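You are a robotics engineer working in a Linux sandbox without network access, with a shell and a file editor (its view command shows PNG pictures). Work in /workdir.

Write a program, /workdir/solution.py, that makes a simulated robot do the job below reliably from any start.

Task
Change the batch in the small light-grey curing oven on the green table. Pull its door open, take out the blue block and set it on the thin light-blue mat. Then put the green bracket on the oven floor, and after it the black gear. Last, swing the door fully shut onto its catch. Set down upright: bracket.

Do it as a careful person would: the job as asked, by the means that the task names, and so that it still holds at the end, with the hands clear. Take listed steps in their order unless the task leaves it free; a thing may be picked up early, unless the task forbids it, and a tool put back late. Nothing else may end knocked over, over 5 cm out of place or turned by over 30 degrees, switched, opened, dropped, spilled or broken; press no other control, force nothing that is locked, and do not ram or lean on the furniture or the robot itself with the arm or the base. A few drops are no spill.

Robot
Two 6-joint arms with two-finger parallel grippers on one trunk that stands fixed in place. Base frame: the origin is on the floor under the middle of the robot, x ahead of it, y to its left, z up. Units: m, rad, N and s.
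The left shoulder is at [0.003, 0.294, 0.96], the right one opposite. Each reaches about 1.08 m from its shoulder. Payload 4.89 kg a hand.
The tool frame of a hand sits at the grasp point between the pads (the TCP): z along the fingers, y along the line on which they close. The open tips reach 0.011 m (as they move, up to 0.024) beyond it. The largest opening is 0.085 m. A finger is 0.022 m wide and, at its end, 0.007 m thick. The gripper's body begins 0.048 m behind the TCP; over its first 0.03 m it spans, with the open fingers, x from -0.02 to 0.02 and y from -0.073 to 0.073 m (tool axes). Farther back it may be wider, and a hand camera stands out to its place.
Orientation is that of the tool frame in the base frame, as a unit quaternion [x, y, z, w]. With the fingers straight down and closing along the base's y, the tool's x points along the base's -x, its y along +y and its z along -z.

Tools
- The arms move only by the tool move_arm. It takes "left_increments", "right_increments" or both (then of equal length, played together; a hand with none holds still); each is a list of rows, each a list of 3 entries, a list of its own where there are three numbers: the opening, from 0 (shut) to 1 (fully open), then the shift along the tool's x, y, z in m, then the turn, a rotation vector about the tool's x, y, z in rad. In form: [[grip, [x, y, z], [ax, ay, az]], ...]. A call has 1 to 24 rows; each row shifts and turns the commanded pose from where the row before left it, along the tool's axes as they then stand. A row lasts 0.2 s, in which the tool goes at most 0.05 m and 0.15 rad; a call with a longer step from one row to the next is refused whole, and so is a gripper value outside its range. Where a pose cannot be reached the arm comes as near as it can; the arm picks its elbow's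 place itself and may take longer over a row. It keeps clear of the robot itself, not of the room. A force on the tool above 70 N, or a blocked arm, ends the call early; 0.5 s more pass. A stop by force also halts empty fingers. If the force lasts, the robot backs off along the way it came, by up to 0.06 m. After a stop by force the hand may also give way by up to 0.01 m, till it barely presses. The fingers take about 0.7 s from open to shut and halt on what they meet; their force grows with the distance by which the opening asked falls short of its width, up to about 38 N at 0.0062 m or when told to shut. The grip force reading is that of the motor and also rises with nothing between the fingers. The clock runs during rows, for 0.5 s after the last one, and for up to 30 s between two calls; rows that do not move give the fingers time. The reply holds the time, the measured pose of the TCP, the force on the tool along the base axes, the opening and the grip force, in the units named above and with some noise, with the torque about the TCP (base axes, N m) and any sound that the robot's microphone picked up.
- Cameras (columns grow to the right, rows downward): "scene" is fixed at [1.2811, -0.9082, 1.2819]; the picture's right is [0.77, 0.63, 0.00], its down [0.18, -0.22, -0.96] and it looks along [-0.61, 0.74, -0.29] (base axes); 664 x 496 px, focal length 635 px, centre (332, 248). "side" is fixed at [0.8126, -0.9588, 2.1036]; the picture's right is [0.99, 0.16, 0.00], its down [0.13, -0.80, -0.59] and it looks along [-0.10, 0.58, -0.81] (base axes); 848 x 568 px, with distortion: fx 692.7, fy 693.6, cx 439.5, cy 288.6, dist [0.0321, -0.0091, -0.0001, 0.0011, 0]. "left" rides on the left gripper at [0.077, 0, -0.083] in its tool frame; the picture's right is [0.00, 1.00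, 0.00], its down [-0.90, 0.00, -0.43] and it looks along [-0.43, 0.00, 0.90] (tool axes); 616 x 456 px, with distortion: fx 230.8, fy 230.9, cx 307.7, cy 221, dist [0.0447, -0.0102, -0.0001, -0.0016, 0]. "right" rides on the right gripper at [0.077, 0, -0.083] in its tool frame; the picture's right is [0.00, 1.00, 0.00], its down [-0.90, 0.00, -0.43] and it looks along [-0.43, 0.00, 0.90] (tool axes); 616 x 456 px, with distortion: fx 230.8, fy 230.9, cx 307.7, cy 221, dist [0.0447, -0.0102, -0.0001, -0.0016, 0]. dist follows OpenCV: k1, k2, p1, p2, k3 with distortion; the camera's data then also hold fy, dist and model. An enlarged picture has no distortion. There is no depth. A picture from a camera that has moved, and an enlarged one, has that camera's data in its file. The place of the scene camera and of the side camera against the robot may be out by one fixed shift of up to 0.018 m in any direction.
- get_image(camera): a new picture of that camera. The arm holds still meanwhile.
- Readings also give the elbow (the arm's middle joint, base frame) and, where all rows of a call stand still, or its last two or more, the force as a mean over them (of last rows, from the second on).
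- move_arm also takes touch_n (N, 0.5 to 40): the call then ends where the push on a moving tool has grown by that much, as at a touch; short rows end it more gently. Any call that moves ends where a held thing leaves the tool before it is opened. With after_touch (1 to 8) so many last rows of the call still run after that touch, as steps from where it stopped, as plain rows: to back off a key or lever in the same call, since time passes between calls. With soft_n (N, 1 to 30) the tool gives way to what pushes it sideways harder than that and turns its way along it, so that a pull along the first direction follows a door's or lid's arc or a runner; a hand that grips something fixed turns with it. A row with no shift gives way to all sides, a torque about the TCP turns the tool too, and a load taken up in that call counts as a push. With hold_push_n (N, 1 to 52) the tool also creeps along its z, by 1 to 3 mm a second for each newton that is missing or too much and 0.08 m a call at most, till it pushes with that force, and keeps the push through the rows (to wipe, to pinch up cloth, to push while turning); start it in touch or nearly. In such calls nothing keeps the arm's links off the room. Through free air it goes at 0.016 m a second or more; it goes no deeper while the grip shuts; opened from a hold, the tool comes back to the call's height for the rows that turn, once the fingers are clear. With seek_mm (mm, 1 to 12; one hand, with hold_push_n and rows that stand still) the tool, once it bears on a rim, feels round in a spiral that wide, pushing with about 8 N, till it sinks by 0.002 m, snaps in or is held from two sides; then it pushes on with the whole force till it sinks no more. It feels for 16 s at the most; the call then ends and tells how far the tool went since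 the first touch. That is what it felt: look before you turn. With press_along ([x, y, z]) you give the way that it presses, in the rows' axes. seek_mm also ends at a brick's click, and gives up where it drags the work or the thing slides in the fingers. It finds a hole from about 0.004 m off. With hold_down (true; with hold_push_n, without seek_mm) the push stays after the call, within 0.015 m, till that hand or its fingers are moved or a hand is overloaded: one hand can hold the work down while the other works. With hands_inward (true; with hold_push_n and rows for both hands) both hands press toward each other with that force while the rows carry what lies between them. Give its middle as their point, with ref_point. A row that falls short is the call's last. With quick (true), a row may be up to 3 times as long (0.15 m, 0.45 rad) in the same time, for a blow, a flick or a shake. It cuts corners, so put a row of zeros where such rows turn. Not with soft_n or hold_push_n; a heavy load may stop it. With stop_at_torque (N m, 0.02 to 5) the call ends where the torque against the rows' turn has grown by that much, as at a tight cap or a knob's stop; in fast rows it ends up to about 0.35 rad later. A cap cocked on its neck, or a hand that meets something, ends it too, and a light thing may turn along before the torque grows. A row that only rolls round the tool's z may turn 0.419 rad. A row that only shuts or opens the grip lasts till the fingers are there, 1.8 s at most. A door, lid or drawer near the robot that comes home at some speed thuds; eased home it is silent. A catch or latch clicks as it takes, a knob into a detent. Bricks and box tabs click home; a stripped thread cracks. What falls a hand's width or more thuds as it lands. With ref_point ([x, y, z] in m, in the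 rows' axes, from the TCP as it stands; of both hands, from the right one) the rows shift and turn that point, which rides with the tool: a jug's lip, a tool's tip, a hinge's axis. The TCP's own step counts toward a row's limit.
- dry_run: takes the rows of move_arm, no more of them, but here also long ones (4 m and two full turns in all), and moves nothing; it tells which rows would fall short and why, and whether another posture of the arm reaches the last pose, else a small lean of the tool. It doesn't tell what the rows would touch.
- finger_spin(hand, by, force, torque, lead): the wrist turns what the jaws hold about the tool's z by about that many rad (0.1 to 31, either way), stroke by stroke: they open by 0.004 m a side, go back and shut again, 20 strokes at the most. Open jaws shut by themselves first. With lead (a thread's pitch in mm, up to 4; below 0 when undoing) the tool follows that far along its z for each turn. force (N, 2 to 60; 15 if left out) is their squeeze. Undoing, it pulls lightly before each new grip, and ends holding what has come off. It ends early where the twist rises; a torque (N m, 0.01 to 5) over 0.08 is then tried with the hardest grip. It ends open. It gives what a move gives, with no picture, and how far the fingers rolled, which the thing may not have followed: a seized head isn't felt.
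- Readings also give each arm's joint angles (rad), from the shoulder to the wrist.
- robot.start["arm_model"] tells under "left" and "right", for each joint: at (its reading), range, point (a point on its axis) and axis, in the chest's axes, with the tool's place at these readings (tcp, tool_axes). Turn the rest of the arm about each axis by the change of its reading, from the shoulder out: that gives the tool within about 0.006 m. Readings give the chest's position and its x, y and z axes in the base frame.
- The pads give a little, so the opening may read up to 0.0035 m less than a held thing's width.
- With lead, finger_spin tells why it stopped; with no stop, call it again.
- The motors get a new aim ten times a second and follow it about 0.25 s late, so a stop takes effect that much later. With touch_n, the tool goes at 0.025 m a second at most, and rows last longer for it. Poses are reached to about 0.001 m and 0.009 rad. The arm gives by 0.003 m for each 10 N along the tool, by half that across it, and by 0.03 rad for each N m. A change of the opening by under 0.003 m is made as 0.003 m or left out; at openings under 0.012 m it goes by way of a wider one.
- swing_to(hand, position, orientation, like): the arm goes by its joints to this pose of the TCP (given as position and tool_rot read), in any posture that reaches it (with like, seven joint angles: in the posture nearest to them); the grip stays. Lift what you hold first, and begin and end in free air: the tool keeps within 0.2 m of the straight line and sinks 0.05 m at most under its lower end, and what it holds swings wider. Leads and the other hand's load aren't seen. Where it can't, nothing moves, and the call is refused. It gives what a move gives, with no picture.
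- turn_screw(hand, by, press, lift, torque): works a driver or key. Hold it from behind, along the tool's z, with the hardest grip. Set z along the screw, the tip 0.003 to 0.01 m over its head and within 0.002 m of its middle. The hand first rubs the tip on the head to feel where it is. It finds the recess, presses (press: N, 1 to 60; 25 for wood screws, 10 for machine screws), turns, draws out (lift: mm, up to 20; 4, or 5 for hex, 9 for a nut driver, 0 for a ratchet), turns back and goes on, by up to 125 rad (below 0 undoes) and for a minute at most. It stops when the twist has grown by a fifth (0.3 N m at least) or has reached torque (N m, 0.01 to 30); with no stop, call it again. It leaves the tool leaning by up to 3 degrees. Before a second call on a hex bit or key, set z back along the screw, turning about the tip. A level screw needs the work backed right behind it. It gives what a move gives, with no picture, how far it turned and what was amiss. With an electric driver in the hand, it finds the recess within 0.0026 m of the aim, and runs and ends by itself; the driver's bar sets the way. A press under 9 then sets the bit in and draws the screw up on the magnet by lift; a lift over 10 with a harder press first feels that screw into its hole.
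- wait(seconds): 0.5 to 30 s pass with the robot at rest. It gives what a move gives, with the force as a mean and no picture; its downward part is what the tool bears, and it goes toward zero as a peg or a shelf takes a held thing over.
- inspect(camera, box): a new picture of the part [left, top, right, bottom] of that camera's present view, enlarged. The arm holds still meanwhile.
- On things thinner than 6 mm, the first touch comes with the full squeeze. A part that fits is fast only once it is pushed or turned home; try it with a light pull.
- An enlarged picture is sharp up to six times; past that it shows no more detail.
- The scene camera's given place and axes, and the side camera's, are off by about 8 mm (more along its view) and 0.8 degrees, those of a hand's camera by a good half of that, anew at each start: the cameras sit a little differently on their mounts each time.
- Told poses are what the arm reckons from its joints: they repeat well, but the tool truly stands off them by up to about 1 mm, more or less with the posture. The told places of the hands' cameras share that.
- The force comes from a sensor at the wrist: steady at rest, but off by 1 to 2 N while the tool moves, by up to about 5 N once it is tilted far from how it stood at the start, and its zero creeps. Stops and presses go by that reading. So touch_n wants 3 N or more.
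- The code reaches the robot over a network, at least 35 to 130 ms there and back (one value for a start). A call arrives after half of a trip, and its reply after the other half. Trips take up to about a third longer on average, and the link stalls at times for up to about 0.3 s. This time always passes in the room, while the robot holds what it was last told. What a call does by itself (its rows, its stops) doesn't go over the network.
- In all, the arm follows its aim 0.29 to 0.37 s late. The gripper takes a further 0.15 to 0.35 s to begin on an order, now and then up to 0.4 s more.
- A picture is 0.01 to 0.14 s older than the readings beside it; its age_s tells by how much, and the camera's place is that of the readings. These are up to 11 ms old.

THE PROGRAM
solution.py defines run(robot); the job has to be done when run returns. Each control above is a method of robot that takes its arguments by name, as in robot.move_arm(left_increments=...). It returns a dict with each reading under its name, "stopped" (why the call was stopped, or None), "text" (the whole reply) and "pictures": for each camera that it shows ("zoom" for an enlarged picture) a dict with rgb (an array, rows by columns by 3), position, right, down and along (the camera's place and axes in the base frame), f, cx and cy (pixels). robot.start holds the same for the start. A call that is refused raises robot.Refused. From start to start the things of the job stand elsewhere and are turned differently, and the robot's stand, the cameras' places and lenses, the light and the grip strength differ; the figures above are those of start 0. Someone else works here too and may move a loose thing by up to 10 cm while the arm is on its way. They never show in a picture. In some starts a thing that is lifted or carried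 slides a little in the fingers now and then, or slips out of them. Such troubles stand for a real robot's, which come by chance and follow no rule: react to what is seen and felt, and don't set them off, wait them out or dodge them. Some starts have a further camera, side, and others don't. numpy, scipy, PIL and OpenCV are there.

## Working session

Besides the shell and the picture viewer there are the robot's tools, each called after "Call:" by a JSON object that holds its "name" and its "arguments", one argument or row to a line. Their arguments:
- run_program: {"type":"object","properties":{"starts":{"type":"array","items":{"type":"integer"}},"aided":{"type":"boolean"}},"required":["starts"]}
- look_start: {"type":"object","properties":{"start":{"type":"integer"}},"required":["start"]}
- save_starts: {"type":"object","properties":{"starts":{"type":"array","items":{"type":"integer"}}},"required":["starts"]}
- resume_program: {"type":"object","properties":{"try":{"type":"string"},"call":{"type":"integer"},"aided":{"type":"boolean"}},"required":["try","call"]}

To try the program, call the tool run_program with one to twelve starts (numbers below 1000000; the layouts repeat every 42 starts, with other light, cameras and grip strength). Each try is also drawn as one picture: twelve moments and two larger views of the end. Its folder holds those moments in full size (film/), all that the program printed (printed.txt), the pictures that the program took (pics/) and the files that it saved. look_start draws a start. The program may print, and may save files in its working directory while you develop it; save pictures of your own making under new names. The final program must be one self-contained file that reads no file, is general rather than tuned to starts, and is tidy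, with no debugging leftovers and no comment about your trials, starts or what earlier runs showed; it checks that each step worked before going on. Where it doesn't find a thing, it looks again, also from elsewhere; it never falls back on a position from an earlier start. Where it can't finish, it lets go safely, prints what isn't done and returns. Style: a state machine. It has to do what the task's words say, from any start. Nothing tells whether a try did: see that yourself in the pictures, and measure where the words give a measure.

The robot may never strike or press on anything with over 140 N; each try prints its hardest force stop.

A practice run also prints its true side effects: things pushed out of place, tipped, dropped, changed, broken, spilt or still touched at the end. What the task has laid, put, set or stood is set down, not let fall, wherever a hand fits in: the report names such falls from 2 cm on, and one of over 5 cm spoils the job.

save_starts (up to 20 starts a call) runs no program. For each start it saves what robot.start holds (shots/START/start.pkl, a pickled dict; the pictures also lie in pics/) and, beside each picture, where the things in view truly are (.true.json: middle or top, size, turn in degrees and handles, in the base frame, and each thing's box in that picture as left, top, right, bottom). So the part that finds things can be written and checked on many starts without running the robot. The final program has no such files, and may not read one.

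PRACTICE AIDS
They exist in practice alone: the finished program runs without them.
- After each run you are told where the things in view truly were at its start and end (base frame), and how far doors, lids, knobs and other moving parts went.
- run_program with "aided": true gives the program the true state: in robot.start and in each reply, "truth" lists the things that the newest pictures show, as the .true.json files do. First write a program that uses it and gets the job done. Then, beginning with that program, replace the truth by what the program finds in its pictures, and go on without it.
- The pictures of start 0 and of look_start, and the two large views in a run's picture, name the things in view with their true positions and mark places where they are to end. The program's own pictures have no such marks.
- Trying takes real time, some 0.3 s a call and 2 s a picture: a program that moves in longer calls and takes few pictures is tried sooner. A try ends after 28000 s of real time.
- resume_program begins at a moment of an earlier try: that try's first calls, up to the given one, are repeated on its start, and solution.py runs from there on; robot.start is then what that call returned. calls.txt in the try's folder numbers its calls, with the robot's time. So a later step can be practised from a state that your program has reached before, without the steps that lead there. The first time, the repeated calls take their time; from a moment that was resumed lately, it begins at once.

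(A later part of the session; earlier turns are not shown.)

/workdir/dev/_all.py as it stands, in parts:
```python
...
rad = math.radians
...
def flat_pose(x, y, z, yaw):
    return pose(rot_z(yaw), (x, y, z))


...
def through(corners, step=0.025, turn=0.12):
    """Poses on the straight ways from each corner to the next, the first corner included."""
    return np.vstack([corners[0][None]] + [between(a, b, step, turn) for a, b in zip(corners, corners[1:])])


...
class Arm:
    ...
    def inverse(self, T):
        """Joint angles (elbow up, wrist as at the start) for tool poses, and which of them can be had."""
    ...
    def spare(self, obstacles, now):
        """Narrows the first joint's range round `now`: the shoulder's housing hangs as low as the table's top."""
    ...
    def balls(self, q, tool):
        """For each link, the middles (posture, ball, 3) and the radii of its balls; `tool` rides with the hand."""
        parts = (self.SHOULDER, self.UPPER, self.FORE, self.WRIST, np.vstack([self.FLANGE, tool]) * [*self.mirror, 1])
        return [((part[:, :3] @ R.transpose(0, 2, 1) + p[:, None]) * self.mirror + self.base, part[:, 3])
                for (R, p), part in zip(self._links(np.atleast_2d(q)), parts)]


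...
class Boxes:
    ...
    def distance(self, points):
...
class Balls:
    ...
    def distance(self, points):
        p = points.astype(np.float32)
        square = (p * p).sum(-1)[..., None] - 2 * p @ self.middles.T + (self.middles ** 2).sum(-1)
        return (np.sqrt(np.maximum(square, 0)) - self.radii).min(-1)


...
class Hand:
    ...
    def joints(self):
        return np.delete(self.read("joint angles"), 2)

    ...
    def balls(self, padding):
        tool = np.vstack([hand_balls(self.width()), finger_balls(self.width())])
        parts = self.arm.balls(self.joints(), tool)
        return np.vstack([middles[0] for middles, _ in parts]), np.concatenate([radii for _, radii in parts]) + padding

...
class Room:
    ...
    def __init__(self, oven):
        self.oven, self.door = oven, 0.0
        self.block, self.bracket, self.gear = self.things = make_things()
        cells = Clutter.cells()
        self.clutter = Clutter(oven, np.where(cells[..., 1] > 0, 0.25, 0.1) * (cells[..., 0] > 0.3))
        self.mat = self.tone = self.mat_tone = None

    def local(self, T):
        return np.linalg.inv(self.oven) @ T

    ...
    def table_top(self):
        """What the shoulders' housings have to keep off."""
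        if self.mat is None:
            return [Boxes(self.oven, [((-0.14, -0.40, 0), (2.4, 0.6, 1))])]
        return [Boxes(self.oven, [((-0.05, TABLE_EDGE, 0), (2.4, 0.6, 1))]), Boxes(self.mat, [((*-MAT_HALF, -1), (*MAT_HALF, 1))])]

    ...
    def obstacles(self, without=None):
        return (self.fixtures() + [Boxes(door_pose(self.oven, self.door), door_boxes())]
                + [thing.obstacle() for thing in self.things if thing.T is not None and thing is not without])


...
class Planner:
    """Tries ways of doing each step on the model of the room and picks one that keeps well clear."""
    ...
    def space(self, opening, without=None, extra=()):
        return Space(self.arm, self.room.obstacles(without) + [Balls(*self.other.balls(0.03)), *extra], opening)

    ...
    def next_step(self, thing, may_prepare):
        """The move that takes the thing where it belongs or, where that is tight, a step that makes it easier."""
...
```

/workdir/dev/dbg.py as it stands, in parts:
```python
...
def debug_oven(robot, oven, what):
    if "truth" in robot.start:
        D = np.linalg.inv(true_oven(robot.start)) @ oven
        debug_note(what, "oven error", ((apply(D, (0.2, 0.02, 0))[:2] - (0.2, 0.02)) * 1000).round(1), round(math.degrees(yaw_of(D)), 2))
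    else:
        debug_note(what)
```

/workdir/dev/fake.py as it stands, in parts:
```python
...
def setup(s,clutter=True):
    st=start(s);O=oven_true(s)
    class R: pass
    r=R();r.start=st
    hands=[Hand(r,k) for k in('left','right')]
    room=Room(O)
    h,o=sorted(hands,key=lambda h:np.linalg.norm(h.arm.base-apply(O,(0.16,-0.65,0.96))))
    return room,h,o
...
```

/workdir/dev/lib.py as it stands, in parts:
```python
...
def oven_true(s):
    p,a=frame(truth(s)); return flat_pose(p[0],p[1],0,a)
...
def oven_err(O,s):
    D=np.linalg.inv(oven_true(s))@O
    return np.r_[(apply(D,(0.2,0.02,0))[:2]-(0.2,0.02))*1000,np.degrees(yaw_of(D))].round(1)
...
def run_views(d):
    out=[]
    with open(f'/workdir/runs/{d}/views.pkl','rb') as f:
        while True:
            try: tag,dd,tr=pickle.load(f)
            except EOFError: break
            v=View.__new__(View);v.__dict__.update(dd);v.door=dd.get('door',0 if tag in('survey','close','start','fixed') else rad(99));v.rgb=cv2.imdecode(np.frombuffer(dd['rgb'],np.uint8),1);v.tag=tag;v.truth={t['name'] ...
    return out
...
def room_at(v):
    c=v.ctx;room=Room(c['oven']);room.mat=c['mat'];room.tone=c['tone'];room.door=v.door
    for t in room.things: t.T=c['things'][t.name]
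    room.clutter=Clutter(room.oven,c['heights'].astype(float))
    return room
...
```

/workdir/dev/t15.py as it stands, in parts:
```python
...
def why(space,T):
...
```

View /workdir/dev/m1.png

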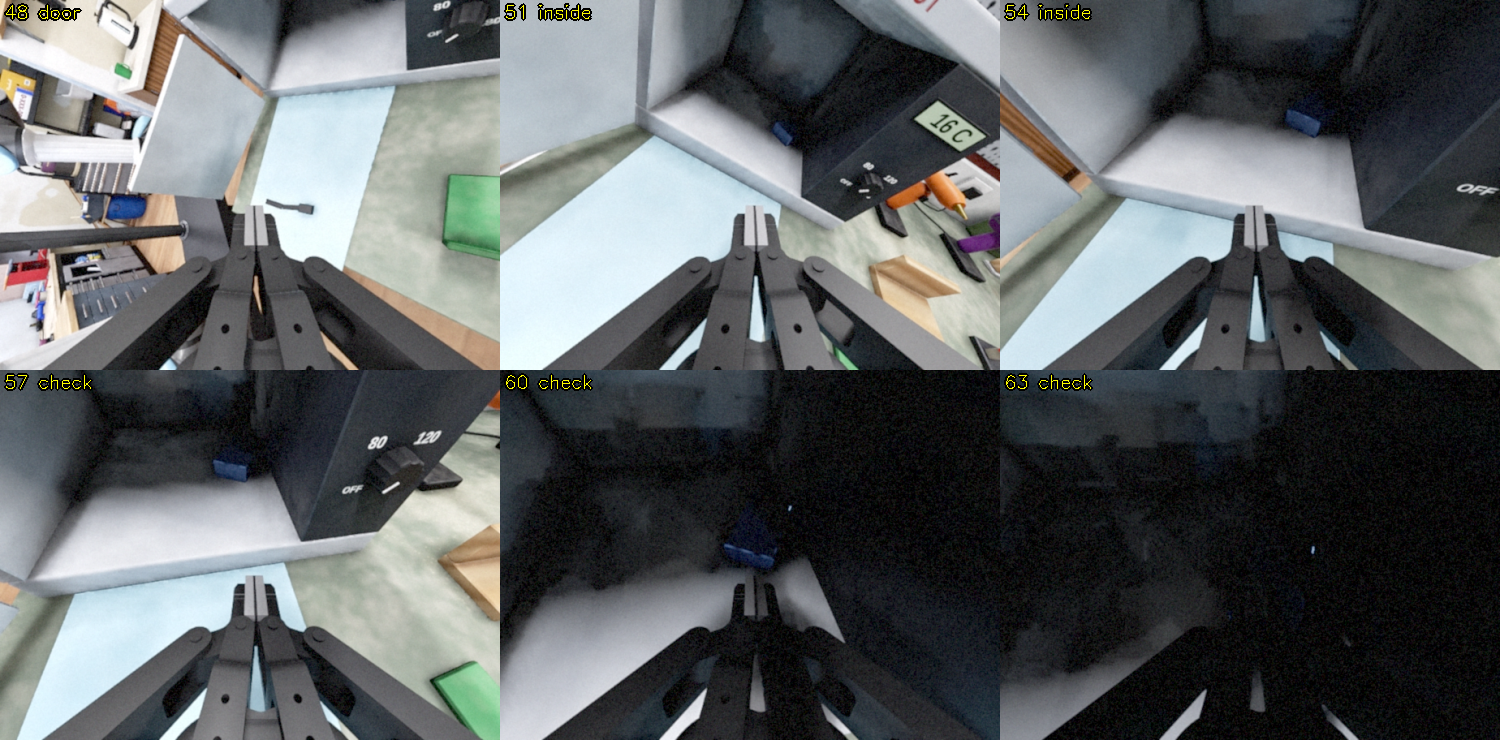

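```bash
cd /workdir/dev && sed -n '55,60p' ../runs/020_start230/calls.txt | cut -c1-300; cat > t30.py <<'E'
from mc import *
d='020_start230';V=run_views(d);v=[v for v in V if v.ctx['n']==57][0];room=room_at(v);room.mat_tone=v.ctx['mat_tone']
_,h,o=setup(230%42);put(h,v.ctx['joints'][1]);put(o,v.ctx['joints'][0]);P=Planner(room,h,o)
print('oven err',oven_err(room.oven,230%42), room.local(v.ctx['aim']).round(3))
for s,xy,a in ((227,(0.887,0.059),16),(230,(0.871,0.123),-110)): print(s,(np.linalg.inv(oven_true(s%42))@flat_pose(*xy,0,rad(a)))[:2,3].round(3),a+45)
h.arm.spare(room.table_top(),h.joints()[0])
sh=P.next_step(room.block,True);print(sh.score,[room.local(T)[:3,3].round(3) for T in sh.way_in])
sp=P.space(0.0,room.block)
for T in through(sh.way_in,0.02): 
    q=h.arm.inverse(T)[0];parts=h.arm.balls(q,sp.tool)
    print(room.local(T)[:3,3].round(3),why(sp,T),q.round(2),[ (round(float((sp.obstacles[0].distance(m)[0]-r).min()),3)) for m,r in parts])
E
python3 t30.py
```

```text
55 92.4 s wait
56 92.4 s get_image
57 95.2 s move_arm
58 103.9 s move_arm
59 105.2 s move_arm
60 106.3 s wait
oven err [ 0.6 -0.7  0.2] [[-0.186 -0.94   0.287  0.184]
 [-0.512  0.342  0.788  0.023]
 [-0.839 -0.    -0.545  1.104]
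 [ 0.     0.     0.     1.   ]]
227 [0.254 0.199] 61
230 [0.247 0.233] -65
0.008231019526720049 [array([0.184, 0.023, 1.104]), array([0.241, 0.18 , 0.995])]
[0.184 0.023 1.104] 28:walls/tool[0,17,-53] [[ 0.44  0.37  1.75  3.11  1.57 -0.  ]] [0.633, 0.506, 0.207, 0.161, 0.028]
[0.19  0.039 1.093] 20:walls/tool[0,0,-95] [[ 0.44  0.42  1.71  3.12  1.57 -0.  ]] [0.633, 0.487, 0.193, 0.144, 0.02]
[0.195 0.054 1.083] 13:walls/tool[0,0,-95] [[ 0.44  0.46  1.67  3.13  1.57 -0.  ]] [0.633, 0.468, 0.179, 0.129, 0.013]
[0.201 0.07  1.072] 11:walls/tool[0,0,-95] [[ 0.44  0.51  1.63  3.13  1.57 -0.  ]] [0.633, 0.449, 0.166, 0.113, 0.011]
[0.207 0.086 1.061] 11:walls/tool[0,0,-115] [[ 0.44  0.56  1.58  3.14  1.57 -0.  ]] [0.633, 0.431, 0.153, 0.097, 0.011]
[0.212 0.102 1.05 ] 11:walls/tool[0,0,-160] [[ 0.44  0.61  1.53  3.14  1.57 -0.  ]] [0.633, 0.413, 0.142, 0.082, 0.011]
[0.218 0.117 1.039] 8:walls/tool[0,0,-160] [[ 0.44  0.65  1.48  3.13  1.57 -0.  ]] [0.633, 0.395, 0.133, 0.068, 0.008]
[0.224 0.133 1.028] 8:walls/tool[0,0,-183] [[ 0.44  0.7   1.43  3.13  1.57 -0.  ]] [0.633, 0.378, 0.124, 0.056, 0.008]
[0.23  0.149 1.017] 8:walls/tool[0,0,-206] [[ 0.44  0.75  1.38  3.12  1.57 -0.  ]] [0.633, 0.362, 0.107, 0.047, 0.008]
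[0.235 0.165 1.006] 8:walls/tool[0,0,-228] [[ 0.44  0.8   1.32  3.11  1.57 -0.  ]] [0.633, 0.346, 0.089, 0.041, 0.008]
[0.241 0.18  0.995] 9:walls/tool[0,0,-251] [[ 0.44  0.85  1.26  3.1   1.57 -0.  ]] [0.633, 0.331, 0.072, 0.038, 0.009]
```

```bash
cd /workdir; ls; ls src dev; wc -l src/*.py; nproc
```

```text
__pycache__
dev
pics
runs
shots
solution.py
src
start0
dev:
_all.py
_e.py
blocks.py
build.sh
cams.pkl
dbg.py
ed.py
exp1.py
exp2.py
exp3.py
exp4.py
exp5.py
exp6.py
exph.py
fake.py
feas.py
layouts.py
lib.py
lk.py
log.sh
m1.png
m2.png
mc.py
measure.py
mont.py
o1.txt
o2.txt
pv.py
sol_020.py
src_old
src_v2
summ.py
summ2.py
t1.py
t10.py
t11.py
t12.py
t13.py
t14.py
t15.py
t16.py
t17.py
t18.py
t19.py
t2.py
t20.py
t21.py
t22.py
t23.py
t24.py
t25.py
t26.py
t27.py
t28.py
t29.py
t3.py
t30.py
t4.py
t5.py
t6.py
t7.py
t8.out
t8.py
t9.py

src:
a_base.py
b_arm.py
c_world.py
d_motion.py
e_oven.py
f_things.py
g_sight.py
h_plans.py
i_job.py
   163 src/a_base.py
   139 src/b_arm.py
   231 src/c_world.py
    95 src/d_motion.py
   181 src/e_oven.py
   101 src/f_things.py
   219 src/g_sight.py
   411 src/h_plans.py
   460 src/i_job.py
  2000 total
2
```

```bash
cd /workdir; cat src/a_base.py src/b_arm.py
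```

```text
import collections
import itertools
import math

import cv2
import numpy as np
from scipy import ndimage, optimize
from scipy.spatial.transform import Rotation

rad = math.radians
UP = np.array([0.0, 0.0, 1.0])


class Trouble(Exception):
    """A step could not be carried out."""


# ---------------------------------------------------------------------------
# Poses and cameras
# ---------------------------------------------------------------------------

def pose(rot=None, pos=None):
    T = np.eye(4)
    if rot is not None:
        T[:3, :3] = rot
    if pos is not None:
        T[:3, 3] = pos
    return T


def rot_z(angle):
    c, s = math.cos(angle), math.sin(angle)
    return np.array([[c, -s, 0.0], [s, c, 0.0], [0.0, 0.0, 1.0]])


def flat_pose(x, y, z, yaw):
    return pose(rot_z(yaw), (x, y, z))


def yaw_of(T):
    return math.atan2(T[1, 0], T[0, 0])


def apply(T, points):
    return np.asarray(points, float) @ T[:3, :3].T + T[:3, 3]


def shifted(T, step):
    """The pose, or each of the poses, moved by a step given in the base frame."""
    T = np.array(T)
    T[..., :3, 3] += step
    return T


def backed(T, distance):
    """The tool pose drawn back along its fingers."""
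    return shifted(T, -distance * T[:3, 2])


def nudged(T, twist):
    """The pose moved by a shift and a rotation vector in its own axes."""
    return T @ pose(Rotation.from_rotvec(twist[3:]).as_matrix(), twist[:3])


def wrap(angle):
    return (angle + np.pi) % (2 * np.pi) - np.pi


def tool_axes(heading, pitch, roll=0.0):
    """Tool axes for fingers that point along `heading`, `pitch` below level.

    With roll 0 the jaws close level and the camera is on top; with roll pi it is underneath.
    """
    ch, sh, cp, sp = math.cos(heading), math.sin(heading), math.cos(pitch), math.sin(pitch)
    level = np.array([[sp * ch, sh, cp * ch], [sp * sh, -ch, cp * sh], [cp, 0.0, -sp]])
    return level @ rot_z(roll)


def pose_gap(A, B):
    turn = Rotation.from_matrix(A[:3, :3].T @ B[:3, :3]).magnitude()
    return float(np.linalg.norm(A[:3, 3] - B[:3, 3])), float(turn)


def between(A, B, step=0.01, turn=0.05):
    """Poses on the straight way from A (left out) to B."""
    far, angle = pose_gap(A, B)
    n = max(1, math.ceil(far / step), math.ceil(angle / turn))
    vec = Rotation.from_matrix(A[:3, :3].T @ B[:3, :3]).as_rotvec()
    t = np.arange(1, n + 1)[:, None] / n
    out = np.tile(np.eye(4), (n, 1, 1))
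    out[:, :3, :3] = A[:3, :3] @ Rotation.from_rotvec(t * vec).as_matrix()
    out[:, :3, 3] = A[:3, 3] + t * (B[:3, 3] - A[:3, 3])
    return out


def through(corners, step=0.025, turn=0.12):
    """Poses on the straight ways from each corner to the next, the first corner included."""
    return np.vstack([corners[0][None]] + [between(a, b, step, turn) for a, b in zip(corners, corners[1:])])


class View:
    """A picture with the place and lens of its camera."""

    def __init__(self, picture, camera):
        self.camera = camera
        self.rgb = np.ascontiguousarray(picture["rgb"], np.uint8)
        axes = np.column_stack([picture["right"], picture["down"], picture["along"]])
        self.told = pose(Rotation.from_matrix(axes).as_matrix(), picture["position"])
        self.T = self.told
        self.f = np.array([picture["f"], picture.get("fy", picture["f"])], float)
        self.c = np.array([picture["cx"], picture["cy"]], float) - 0.5
        self.dist = np.array(picture.get("dist", np.zeros(5)), float)
        self.size = np.array(self.rgb.shape[1::-1])
        self.in_front, self.door = [], 0.0

    def _distorted(self, x, y):
        k1, k2, p1, p2, k3 = self.dist
        r2 = np.minimum(x * x + y * y, 3.5)
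        gain = 1 + r2 * (k1 + r2 * (k2 + r2 * k3))
        return (x * gain + 2 * p1 * x * y + p2 * (r2 + 2 * x * x),
                y * gain + p1 * (r2 + 2 * y * y) + 2 * p2 * x * y)

    def project(self, points, T=None):
        """Pixels of points in the base frame; those behind the camera land far outside."""
        T = self.T if T is None else T
        p = (np.asarray(points) - T[:3, 3]) @ T[:3, :3]
        depth = np.maximum(p[..., 2], 1e-3)
        x, y = np.clip(p[..., 0] / depth, -9, 9), np.clip(p[..., 1] / depth, -9, 9)
        if self.dist.any():
            x, y = self._distorted(x, y)
        x = np.where(p[..., 2] > 0.01, x, 99.0)
        return np.stack([x, y], -1) * self.f + self.c

    def rays(self, pixels):
        seen = (np.asarray(pixels, float) - self.c) / self.f
        xy = seen.copy()
        for _ in range(8 if self.dist.any() else 0):
            xy += seen - np.stack(self._distorted(xy[..., 0], xy[..., 1]), -1)
        return np.concatenate([xy, np.ones_like(xy[..., :1])], -1) @ self.T[:3, :3].T

    def on_level(self, pixels, z):
        """The points at height z that the pixels show."""
        d = self.rays(pixels)
        reach = (z - self.T[2, 3]) / np.minimum(d[..., 2:], -1e-3)
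        return self.T[:3, 3] + d * reach

    def inside(self, pixels, margin=0.0):
        return ((pixels >= margin) & (pixels <= self.size - 1 - margin)).all(-1)

    def grey(self):
        return cv2.cvtColor(self.rgb, cv2.COLOR_RGB2GRAY).astype(np.float32)

    def unblocked(self):
        """1 where none of the balls `in_front` (the robot) covers the picture, else 0."""
        mask = np.ones(self.rgb.shape[:2], np.float32)
        for middles, radii in self.in_front:
            depths = (middles - self.T[:3, 3]) @ self.T[:3, 2]
            for pixel, radius, depth in zip(self.project(middles), radii, depths):
                if depth > 1.2 * radius and self.inside(pixel, -300):
                    cv2.circle(mask, pixel.round().astype(int).tolist(), int(1.1 * self.f[0] * radius / depth + 2), 0.0, -1)
        return mask


# ---------------------------------------------------------------------------
# Arm kinematics and shape
# ---------------------------------------------------------------------------

UPPER_ARM, FOREARM, WRIST_LINK, HAND_LENGTH = 0.425, 0.392, 0.1, 0.242
SHOULDER_SIDE, ELBOW_SIDE, WRIST_SIDE = 0.138, 0.007, 0.134
MAX_OPENING = 0.085
HAND_CAMERA = np.array([0.077, 0.0, -0.083])
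JOINT_LOW = np.array([-2.90, -1.55, 0.20, -1.08, 0.25, -3.02])
JOINT_HIGH = np.array([2.90, 1.85, 2.75, 4.68, 2.80, 3.02])


def ball_row(a, b, radius, spacing=0.8):
    """Balls (x, y, z, r) that fill a capsule."""
    a, b = np.array(a, float), np.array(b, float)
    n = max(1, math.ceil(np.linalg.norm(b - a) / (radius * spacing)))
    return np.column_stack([np.linspace(a, b, n + 1), np.full(n + 1, radius)])


def tip_reach(opening):
    """How far the fingertips stand out beyond the TCP."""
    return math.sqrt(0.0575 ** 2 - (opening / 2 - 0.0057) ** 2) - 0.033


def finger_balls(opening):
    """The two pads and their backs in the tool frame."""
    tip, half = tip_reach(opening), opening / 2
    rows = []
    for side in (-1, 1):
        for x in (-0.0075, 0.0075):
            y = side * (half + 0.004)
            rows.append(ball_row((x, y, tip - 0.0035), (x, y, tip - 0.0335), 0.0045, 1.7))
        rows.append(ball_row((0, side * (half + 0.007), tip - 0.025), (0, side * (half + 0.012), tip - 0.05), 0.012, 1.1))
    return np.vstack(rows)


def hand_balls(opening):
    """The gripper's linkage, body and camera in the tool frame."""
    tip, half = tip_reach(opening), opening / 2
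    rows = [ball_row((0, 0, -0.095), (0, 0, -0.135), 0.042, 0.5),
            [(0.08, 0, -0.09, 0.026), (0.056, 0, -0.104, 0.016)]]
    for side in (-1, 1):
        knuckle = side * (0.052 + 0.22 * half)
        rows.append(np.linspace((0, side * (half + 0.019), tip - 0.052, 0.014), (0, knuckle, -0.077, 0.015), 4))
        rows.append(np.linspace((0, side * (half + 0.004), tip - 0.05, 0.019), (0, side * 0.03, -0.08, 0.025), 3))
    return np.vstack(rows)


class Arm:
    """Kinematics of one arm. The left arm is the mirror image of the right one."""

    SHOULDER = np.vstack([ball_row((0, -0.01, 0), (0, 0.155, 0), 0.064), ball_row((0, 0, -0.1), (0, 0, 0.025), 0.064)])
    HOUSING = np.array(list(itertools.product(np.linspace(-0.049, 0.049, 9), np.linspace(0.07, 0.205, 16), [-0.06])))
    UPPER = np.vstack([ball_row((0, SHOULDER_SIDE, 0.06), (0, SHOULDER_SIDE, 0.38), 0.054),
                       ball_row((0, 0.015, UPPER_ARM), (0, 0.155, UPPER_ARM), 0.064)])
    FORE = np.vstack([ball_row((0, ELBOW_SIDE, 0.07), (0, ELBOW_SIDE, 0.36), 0.043),
                      ball_row((0, -0.03, FOREARM), (0, 0.1, FOREARM), 0.045)])
    WRIST = ball_row((-0.028, WRIST_SIDE, 0), (0.07, WRIST_SIDE, 0), 0.044, 0.6)
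    FLANGE = ball_row((0, 0, -HAND_LENGTH - 0.032), (0, 0, -0.16), 0.045, 0.6)

    def __init__(self, side, start):
        self.side = side
        self.mirror = np.array([1.0, -1.0 if side == "left" else 1.0, 1.0])
        self.base = np.add(start["chest position"], start["arm_model"][side]["point"][0])
        self.low, self.high = JOINT_LOW.copy(), JOINT_HIGH.copy()

    def _mirrored(self, R):
        return R * self.mirror[:, None] * self.mirror

    @staticmethod
    def _links(q):
        """Axes and origins of shoulder, upper arm, forearm, wrist and tool, unmirrored."""
        zero = np.zeros(len(q))
        ahead = np.stack([np.cos(q[:, 0]), np.sin(q[:, 0]), zero], -1)
        across = np.stack([-ahead[:, 1], ahead[:, 0], zero], -1)

        def leaning(angle):
            c, s = np.cos(angle)[:, None], np.sin(angle)[:, None]
            return np.stack([c * ahead - s * UP, across, s * ahead + c * UP], -1)

        upper, fore, wrist = leaning(q[:, 1]), leaning(q[:, 1] + q[:, 2]), leaning(q[:, 1] + q[:, 2] - q[:, 3])
        elbow = UPPER_ARM * upper[:, :, 2]
        wrist_at = elbow + FOREARM * fore[:, :, 2]
        z = across * np.cos(q[:, 4:5]) - wrist[:, :, 2] * np.sin(q[:, 4:5])
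        x = -wrist[:, :, 0] * np.cos(q[:, 5:6]) - np.cross(z, wrist[:, :, 0]) * np.sin(q[:, 5:6])
        tcp = wrist_at + WRIST_SIDE * across + WRIST_LINK * wrist[:, :, 0] + HAND_LENGTH * z
        origin = np.zeros_like(ahead)
        return ((leaning(zero), origin), (upper, origin), (fore, elbow), (wrist, wrist_at),
                (np.stack([x, np.cross(z, x), z], -1), tcp))

    def forward(self, q):
        R, p = self._links(np.atleast_2d(q))[-1]
        T = np.tile(np.eye(4), (len(p), 1, 1))
        T[:, :3, :3], T[:, :3, 3] = self._mirrored(R), p * self.mirror + self.base
        return T if np.ndim(q) == 2 else T[0]

    def inverse(self, T):
        """Joint angles (elbow up, wrist as at the start) for tool poses, and which of them can be had."""
        T = np.asarray(T).reshape(-1, 4, 4)
        R = self._mirrored(T[:, :3, :3])
        x, z = R[:, :, 0], R[:, :, 2]
        centre = (T[:, :3, 3] - self.base) * self.mirror - HAND_LENGTH * z
        radius = np.maximum(np.hypot(centre[:, 0], centre[:, 1]), WRIST_SIDE)
        q0 = wrap(np.arctan2(centre[:, 1], centre[:, 0]) - np.arcsin(WRIST_SIDE / radius))
        ahead = np.stack([np.cos(q0), np.sin(q0), 0 * q0], -1)
        q4 = np.arccos(np.clip(z[:, 1] * ahead[:, 0] - z[:, 0] * ahead[:, 1], -1, 1))
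        lean = np.arctan2(-(z * ahead).sum(-1), -z[:, 2])
        link = np.cos(lean)[:, None] * ahead - np.sin(lean)[:, None] * UP
        q5 = np.arctan2(-(x * np.cross(z, link)).sum(-1), -(x * link).sum(-1))
        wrist = centre - WRIST_LINK * link
        out, up = (wrist * ahead).sum(-1), wrist[:, 2]
        q2 = np.arccos(np.clip((out ** 2 + up ** 2 - UPPER_ARM ** 2 - FOREARM ** 2) / (2 * UPPER_ARM * FOREARM), -1, 1))
        q1 = np.arctan2(out, up) - np.arctan2(FOREARM * np.sin(q2), UPPER_ARM + FOREARM * np.cos(q2))
        q3 = wrap(q1 + q2 - lean - 1.8) + 1.8
        q = np.stack([q0, q1, q2, q3, q4, q5], -1)
        return q, self.allowed(q)

    def allowed(self, q):
        """Within the joints' ranges, and with the wrist well off the shoulder's axis."""
        out = (UPPER_ARM * np.sin(q[:, 1]) + FOREARM * np.sin(q[:, 1] + q[:, 2])
               + WRIST_LINK * np.cos(q[:, 1] + q[:, 2] - q[:, 3]))
        return (q >= self.low).all(-1) & (q <= self.high).all(-1) & (out > 0.1)

    def spare(self, obstacles, now):
        """Narrows the first joint's range round `now`: the shoulder's housing hangs as low as the table's top."""
        q = np.zeros((291, 6))
        q[:, 0] = np.linspace(JOINT_LOW[0], JOINT_HIGH[0], len(q))
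        outline = (self.HOUSING @ self._links(q)[0][0].transpose(0, 2, 1)) * self.mirror + self.base
        blocked = q[np.min([obstacle.distance(outline).min(1) for obstacle in obstacles], 0) < 0.003, 0]
        self.low[0] = min(now, blocked[blocked < now].max(initial=JOINT_LOW[0]))
        self.high[0] = max(now, blocked[blocked >= now].min(initial=JOINT_HIGH[0]))

    def balls(self, q, tool):
        """For each link, the middles (posture, ball, 3) and the radii of its balls; `tool` rides with the hand."""
        parts = (self.SHOULDER, self.UPPER, self.FORE, self.WRIST, np.vstack([self.FLANGE, tool]) * [*self.mirror, 1])
        return [((part[:, :3] @ R.transpose(0, 2, 1) + p[:, None]) * self.mirror + self.base, part[:, 3])
                for (R, p), part in zip(self._links(np.atleast_2d(q)), parts)]
```

```bash
cd /workdir; cat src/c_world.py src/d_motion.py
```

```text
# ---------------------------------------------------------------------------
# The things of the job. The oven's frame has its origin on the floor under the hinge,
# x along the shut door toward the handle and y into the oven.
# ---------------------------------------------------------------------------

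TABLE_Z, MAT_Z, FLOOR_Z = 0.900, 0.903, 0.940
OVEN_LO, OVEN_HI = np.array([-0.004, 0.021, TABLE_Z]), np.array([0.398, 0.382, 1.199])
CAVITY_LO, CAVITY_HI = np.array([0.017, 0.021, FLOOR_Z]), np.array([0.297, 0.358, 1.170])
DOOR_LO, DOOR_HI = np.array([-0.003, 0.003, 0.930]), np.array([0.298, 0.019, 1.168])
HANDLE = np.array([0.256, -0.032, 1.049])
HANDLE_RADIUS, HANDLE_HALF = 0.006, 0.063
DIAL = ((0.33, -0.002, 1.01), (0.37, 0.021, 1.05))
MAT_HALF, TABLE_EDGE = np.array([0.125, 0.2]), -0.317
BENCH = ((-0.14, -0.36, 0.0), (2.4, 0.6, TABLE_Z + 0.002))
BACK_WALL = ((-0.1, 0.41, 0.0), (2.4, 0.9, 2.2))
ROBOT_BODY = [((-0.13, -0.56, 0.74), (0.17, 0.56, 0.80)), ((-0.085, -0.03, 0.8), (-0.02, 0.03, 1.75)),
              ((-0.12, -0.09, 1.62), (0.08, 0.09, 1.85))]


def oven_walls():
    (x0, y0, z0), (x1, y1, z1) = OVEN_LO, OVEN_HI
    (a0, _, c0), (a1, b1, c1) = CAVITY_LO, CAVITY_HI
    return [((x0, y0, z0), (x1, y1, c0)), ((x0, y0, c1), (x1, y1, z1)), ((x0, y0, z0), (a0, y1, z1)),
            ((a1, y0, z0), (x1, y1, z1)), ((x0, b1, z0), (x1, y1, z1))]


def door_pose(oven, angle):
    return oven @ pose(rot_z(-angle))


def door_boxes(with_handle=True):
    boxes = [(DOOR_LO, DOOR_HI)]
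    if with_handle:
        boxes.append((HANDLE - (HANDLE_RADIUS, HANDLE_RADIUS, HANDLE_HALF), HANDLE + (HANDLE_RADIUS, 0.032, HANDLE_HALF)))
    return boxes


def hidden(eye, points, boxes):
    """Which points lie behind one of the boxes, seen from the eye."""
    ray = points - eye
    ray = np.where(np.abs(ray) < 1e-9, 1e-9, ray)
    covered = np.zeros(ray.shape[:-1], bool)
    for lo, hi in boxes:
        a, b = (lo - eye) / ray, (hi - eye) / ray
        enter, leave = np.minimum(a, b).max(-1), np.maximum(a, b).min(-1)
        covered |= (enter < leave) & (enter < 1) & (leave > 0)
    return covered


def shielded(eye, points, door):
    """Whether the oven or its door hides points from the eye; all in the oven's frame."""
    turn = rot_z(-door)
    return hidden(eye, points, np.array(oven_walls())) | hidden(eye @ turn, points @ turn, [(DOOR_LO, DOOR_HI)])


# ---------------------------------------------------------------------------
# Obstacles and the free space between them
# ---------------------------------------------------------------------------

GOOD_GAP, LEAST_GAP = 0.02, 0.006


class Boxes:
    """Boxes, given by two corners, that stand square to one frame; round ones are upright cylinders.

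    Fingertips and loads may come much nearer to touchable ones than the rest of the arm may;
    the rest may come nearer by `leeway`.
    """

    def __init__(self, T, corners, touchable=False, is_round=False, leeway=0.0):
        corners = np.array(corners, np.float32).reshape(-1, 2, 3)
        self.rot, self.pos = T[:3, :3].astype(np.float32), T[:3, 3].astype(np.float32)
        self.middle, self.half = corners.mean(1), (corners[:, 1] - corners[:, 0]) / 2
        self.touchable, self.is_round, self.leeway = touchable, is_round, leeway

    def distance(self, points):
        x, y, z = np.moveaxis((points.astype(np.float32) - self.pos) @ self.rot, -1, 0).copy()
        if self.is_round:
            x, y = np.hypot(x, y), np.zeros_like(y)
        nearest = np.full(x.shape, 9.0, np.float32)
        for middle, half in zip(self.middle, self.half):
            a, b, c = (np.maximum(np.abs(p - m) - h, 0) for p, m, h in zip((x, y, z), middle, half))
            np.minimum(nearest, a * a + b * b + c * c, out=nearest)
        return np.sqrt(nearest)


class Balls:
    """An obstacle made of balls."""

    touchable = False

    def __init__(self, middles, radii):
        self.middles, self.radii = middles.astype(np.float32), radii.astype(np.float32)

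    def distance(self, points):
        p = points.astype(np.float32)
        square = (p * p).sum(-1)[..., None] - 2 * p @ self.middles.T + (self.middles ** 2).sum(-1)
        return (np.sqrt(np.maximum(square, 0)) - self.radii).min(-1)


class Clutter:
    """Whatever else stands on the table, from a map of heights over the cells of the oven's frame."""

    touchable = False
    CELL = 0.01
    X, Y = np.arange(-0.10, 1.0, CELL), np.arange(-0.40, 0.40, CELL)
    Z = TABLE_Z + np.arange(0.5, 32) * CELL

    def __init__(self, oven, heights):
        self.to_oven, self.heights = np.linalg.inv(oven), heights
        solid = self.Z - TABLE_Z < heights[..., None]
        self.field = np.where(solid, -0.5, ndimage.distance_transform_edt(~solid)).astype(np.float32) * self.CELL

    @classmethod
    def cells(cls):
        return np.stack(np.meshgrid(cls.X, cls.Y, indexing="ij"), -1)

    def distance(self, points):
        index = (apply(self.to_oven, points) - (self.X[0], self.Y[0], self.Z[0])) / self.CELL
        within = np.clip(index, 0, np.array(self.field.shape) - 1)
        near = ndimage.map_coordinates(self.field, np.moveaxis(within, -1, 0), order=1)
        beyond = np.linalg.norm(index - within, axis=-1) * self.CELL
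        return np.where(beyond > 0.02, np.hypot(np.maximum(near, 0), beyond), near)


def gap_between(a, b):
    """For each posture, the least gap between two sets of balls."""
    (A, ra), (B, rb) = a, b
    square = (A * A).sum(-1)[:, :, None] - 2 * A @ B.transpose(0, 2, 1) + (B * B).sum(-1)[:, None]
    return (np.sqrt(np.maximum(square, 0)) - ra[:, None] - rb).min((1, 2))


def gap_to(obstacles, middles, radii, delicate):
    """The least gap of each set of balls; the last `delicate` balls may come near touchable things."""
    least = np.full(len(middles), 9.0)
    for obstacle in obstacles:
        gap = obstacle.distance(middles) - radii
        if obstacle.touchable:
            gap[:, -delicate:] *= 5
            gap[:, :-delicate] += obstacle.leeway
        least = np.minimum(least, gap.min(1))
    return least


class Space:
    """Tells how clear of its surroundings an arm is, and finds ways through them."""

    def __init__(self, arm, obstacles, opening):
        self.arm, self.obstacles = arm, obstacles
        self.tool = np.vstack([hand_balls(opening), finger_balls(opening)])
        self.tips = len(finger_balls(opening))

    def gaps(self, q):
        """The least gap for each posture."""
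        shoulder, upper, fore, wrist, tool = self.arm.balls(q, self.tool)
        middles, radii = (np.concatenate([part[k] for part in (upper, fore, wrist, tool)], 1 - k) for k in (0, 1))
        hand = (tool[0][:, -len(self.tool)::3], tool[1][-len(self.tool)::3])
        trunk = (np.concatenate([shoulder[0], upper[0][:, ::2]], 1), np.concatenate([shoulder[1], upper[1][::2]]))
        ends = (np.concatenate([wrist[0], tool[0][:, :-self.tips:2], fore[0][:, -4:]], 1),
                np.concatenate([wrist[1], tool[1][:-self.tips:2], fore[1][-4:]]))
        own = np.minimum(gap_between(ends, trunk), gap_between(hand, fore)) - 0.005
        return np.minimum(gap_to(self.obstacles, middles, radii, self.tips), own)

    def rate(self, poses):
        """The least gap for each tool pose; -1 for those out of reach."""
        q, ok = self.arm.inverse(poses)
        gaps = np.full(len(q), -1.0)
        if ok.any():
            gaps[ok] = self.gaps(q[ok])
        return gaps

    def rate_way(self, poses):
        """The least gap along a row of poses; -1 where the arm can't follow it."""
        q, ok = self.arm.inverse(np.array(poses))
        if not ok.all() or np.abs(np.diff(q, axis=0)).max(initial=0) > 0.8:
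            return -1.0
        return float(self.gaps(q).min())

    def route(self, start, goal, margin=0.03, rounds=1500):
        """Corners of a free way through joint space, or None."""
        weight = np.array([0.7, 0.7, 0.5, 0.3, 0.3, 0.1])
        ends = np.array([start, goal])
        end_gap = self.gaps(ends) - 0.003
        rng = np.random.default_rng(0)

        def length(a, b):
            return np.linalg.norm((a - b) * weight, axis=-1)

        def free_part(a, b):
            q = np.linspace(a, b, 2 + int(length(a, b) / 0.015))[1:]
            away = length(q[:, None], ends)
            need = np.minimum(margin, (end_gap + 0.12 * away).min(1))
            good = (self.arm.allowed(q) | (away[:, 0] < 0.05)) & (self.gaps(q) >= need)
            return q[:np.argmin(np.append(good, False))], good.all()

        def branch(tree, k):
            nodes, parents = tree
            return [] if k < 0 else branch(tree, parents[k]) + [nodes[k]]

        def grow(tree, aim, limit):
            nodes, parents = tree
            k = int(np.argmin(length(np.array(nodes), aim)))
            part = min(1.0, limit / max(length(nodes[k], aim), 1e-9))
            q, whole = free_part(nodes[k], nodes[k] + part * (aim - nodes[k]))
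            if len(q) == 0:
                return None, False
            nodes.append(q[-1] if whole else q[len(q) // 2])
            parents.append(k)
            return nodes[-1], whole and part == 1.0

        if free_part(start, goal)[1]:
            return ends
        trees = [([start], [-1]), ([goal], [-1])]
        low, high = np.maximum(ends.min(0) - 1.0, self.arm.low), np.minimum(ends.max(0) + 1.0, self.arm.high)
        for k in range(rounds):
            new, _ = grow(trees[k % 2], rng.uniform(low, high), 0.25)
            if new is not None and grow(trees[1 - k % 2], new, 9.0)[1]:
                way = branch(trees[0], len(trees[0][0]) - 1) + branch(trees[1], len(trees[1][0]) - 1)[-2::-1]
                break
        else:
            return None
        for _ in range(80):
            if len(way) < 3:
                break
            i, j = np.sort(rng.choice(len(way) - 1, 2, replace=False))
            a, b = (way[k] + rng.random() * (way[k + 1] - way[k]) for k in (i, j))
            if free_part(a, b)[1]:
                way = way[:i + 1] + [a, b] + way[j + 1:]
        return np.array(way)


# ---------------------------------------------------------------------------
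# Moving a hand
# ---------------------------------------------------------------------------

class Hand:
    """One arm with its gripper; turns poses into the rows of move_arm."""

    def __init__(self, robot, side):
        self.robot, self.side = robot, side
        self.arm = Arm(side, robot.start)
        self.reading = robot.start
        self.aim = self.measured()
        self.opening = MAX_OPENING
        self.heard_click = False

    def read(self, name):
        return np.array(self.reading[f"{self.side}_{name}"], float)

    def measured(self):
        return pose(Rotation.from_quat(self.read("tool_rot")).as_matrix(), self.read("position"))

    def joints(self):
        return np.delete(self.read("joint angles"), 2)

    def width(self):
        return float(self.read("grip_width"))

    def force(self):
        return self.read("ft_force")

    def balls(self, padding):
        tool = np.vstack([hand_balls(self.width()), finger_balls(self.width())])
        parts = self.arm.balls(self.joints(), tool)
        return np.vstack([middles[0] for middles, _ in parts]), np.concatenate([radii for _, radii in parts]) + padding

    def feel(self, poses, **options):
        """Goes through the poses, one a row. Returns why it was stopped, or None."""
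        grip = float(np.clip(self.opening / MAX_OPENING, 0, 1))
        for first in range(0, len(poses), 24):
            rows, before = [], self.aim
            for T in poses[first:first + 24]:
                step = np.linalg.inv(before) @ T
                rows.append([grip, step[:3, 3].tolist(), Rotation.from_matrix(step[:3, :3]).as_rotvec().tolist()])
                before = T
            self.reading = self.robot.move_arm(**{f"{self.side}_increments": rows}, **options)
            self.aim = before
            self.heard_click |= "click" in self.reading["text"]
            debug_move(self, len(rows), options)  # DBG
            why = self.reading["stopped"] or next((name for name in self.reading if "out of reach" in name), None)
            if why or "hold_push_n" in options:
                self.aim = self.measured()
            if why:
                return why
        return None

    def follow(self, poses, **options):
        why = self.feel(poses, **options)
        if why:
            raise Trouble(why)

    def line(self, *corners, step=0.03, **options):
        self.follow(through([self.aim, *corners], step)[1:], **options)

    def travel(self, way):
        """Follows the corners of a way through joint space."""
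        fine = np.vstack([np.linspace(a, b, 2 + int(np.abs(b - a).max() / 0.01))[1:] for a, b in zip(way, way[1:])])
        path = self.arm.forward(fine)
        turns = Rotation.from_matrix(path[:-1, :3, :3].transpose(0, 2, 1) @ path[1:, :3, :3]).magnitude()
        shifts = np.linalg.norm(np.diff(path[:, :3, 3], axis=0), axis=1)
        cost = np.max([turns / 0.135, shifts / 0.045, np.abs(np.diff(fine, axis=0)).max(1, initial=0) / 0.2], 0)
        progress = np.append(0, np.cumsum(cost))
        marks = np.linspace(0, progress[-1], math.ceil(progress[-1]) + 1)[1:]
        q = np.column_stack([np.interp(marks, progress, column) for column in fine.T])
        self.follow(through([self.aim, *self.arm.forward(np.vstack([q[:-1], way[-1:]]))], 0.049, 0.145)[1:])

    def grip(self, opening):
        if opening != self.opening:
            self.opening = opening
            self.follow([self.aim])

    def lower(self, depth, force):
        """Sinks by up to `depth` until the hand meets something. Returns whether it did."""
        why = self.feel(between(self.aim, shifted(self.aim, -depth * UP), 0.0015), touch_n=force)
        if why and "as much as was asked" not in why:
            raise Trouble(why)
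        return bool(why)

    def rest(self):
        self.reading = self.robot.wait(seconds=0.5)
        far, turn = pose_gap(self.aim, self.measured())
        if far > 0.004 or turn > 0.025:
            debug_note("resync", round(far, 4), round(turn, 3))  # DBG
            self.aim = self.measured()
```

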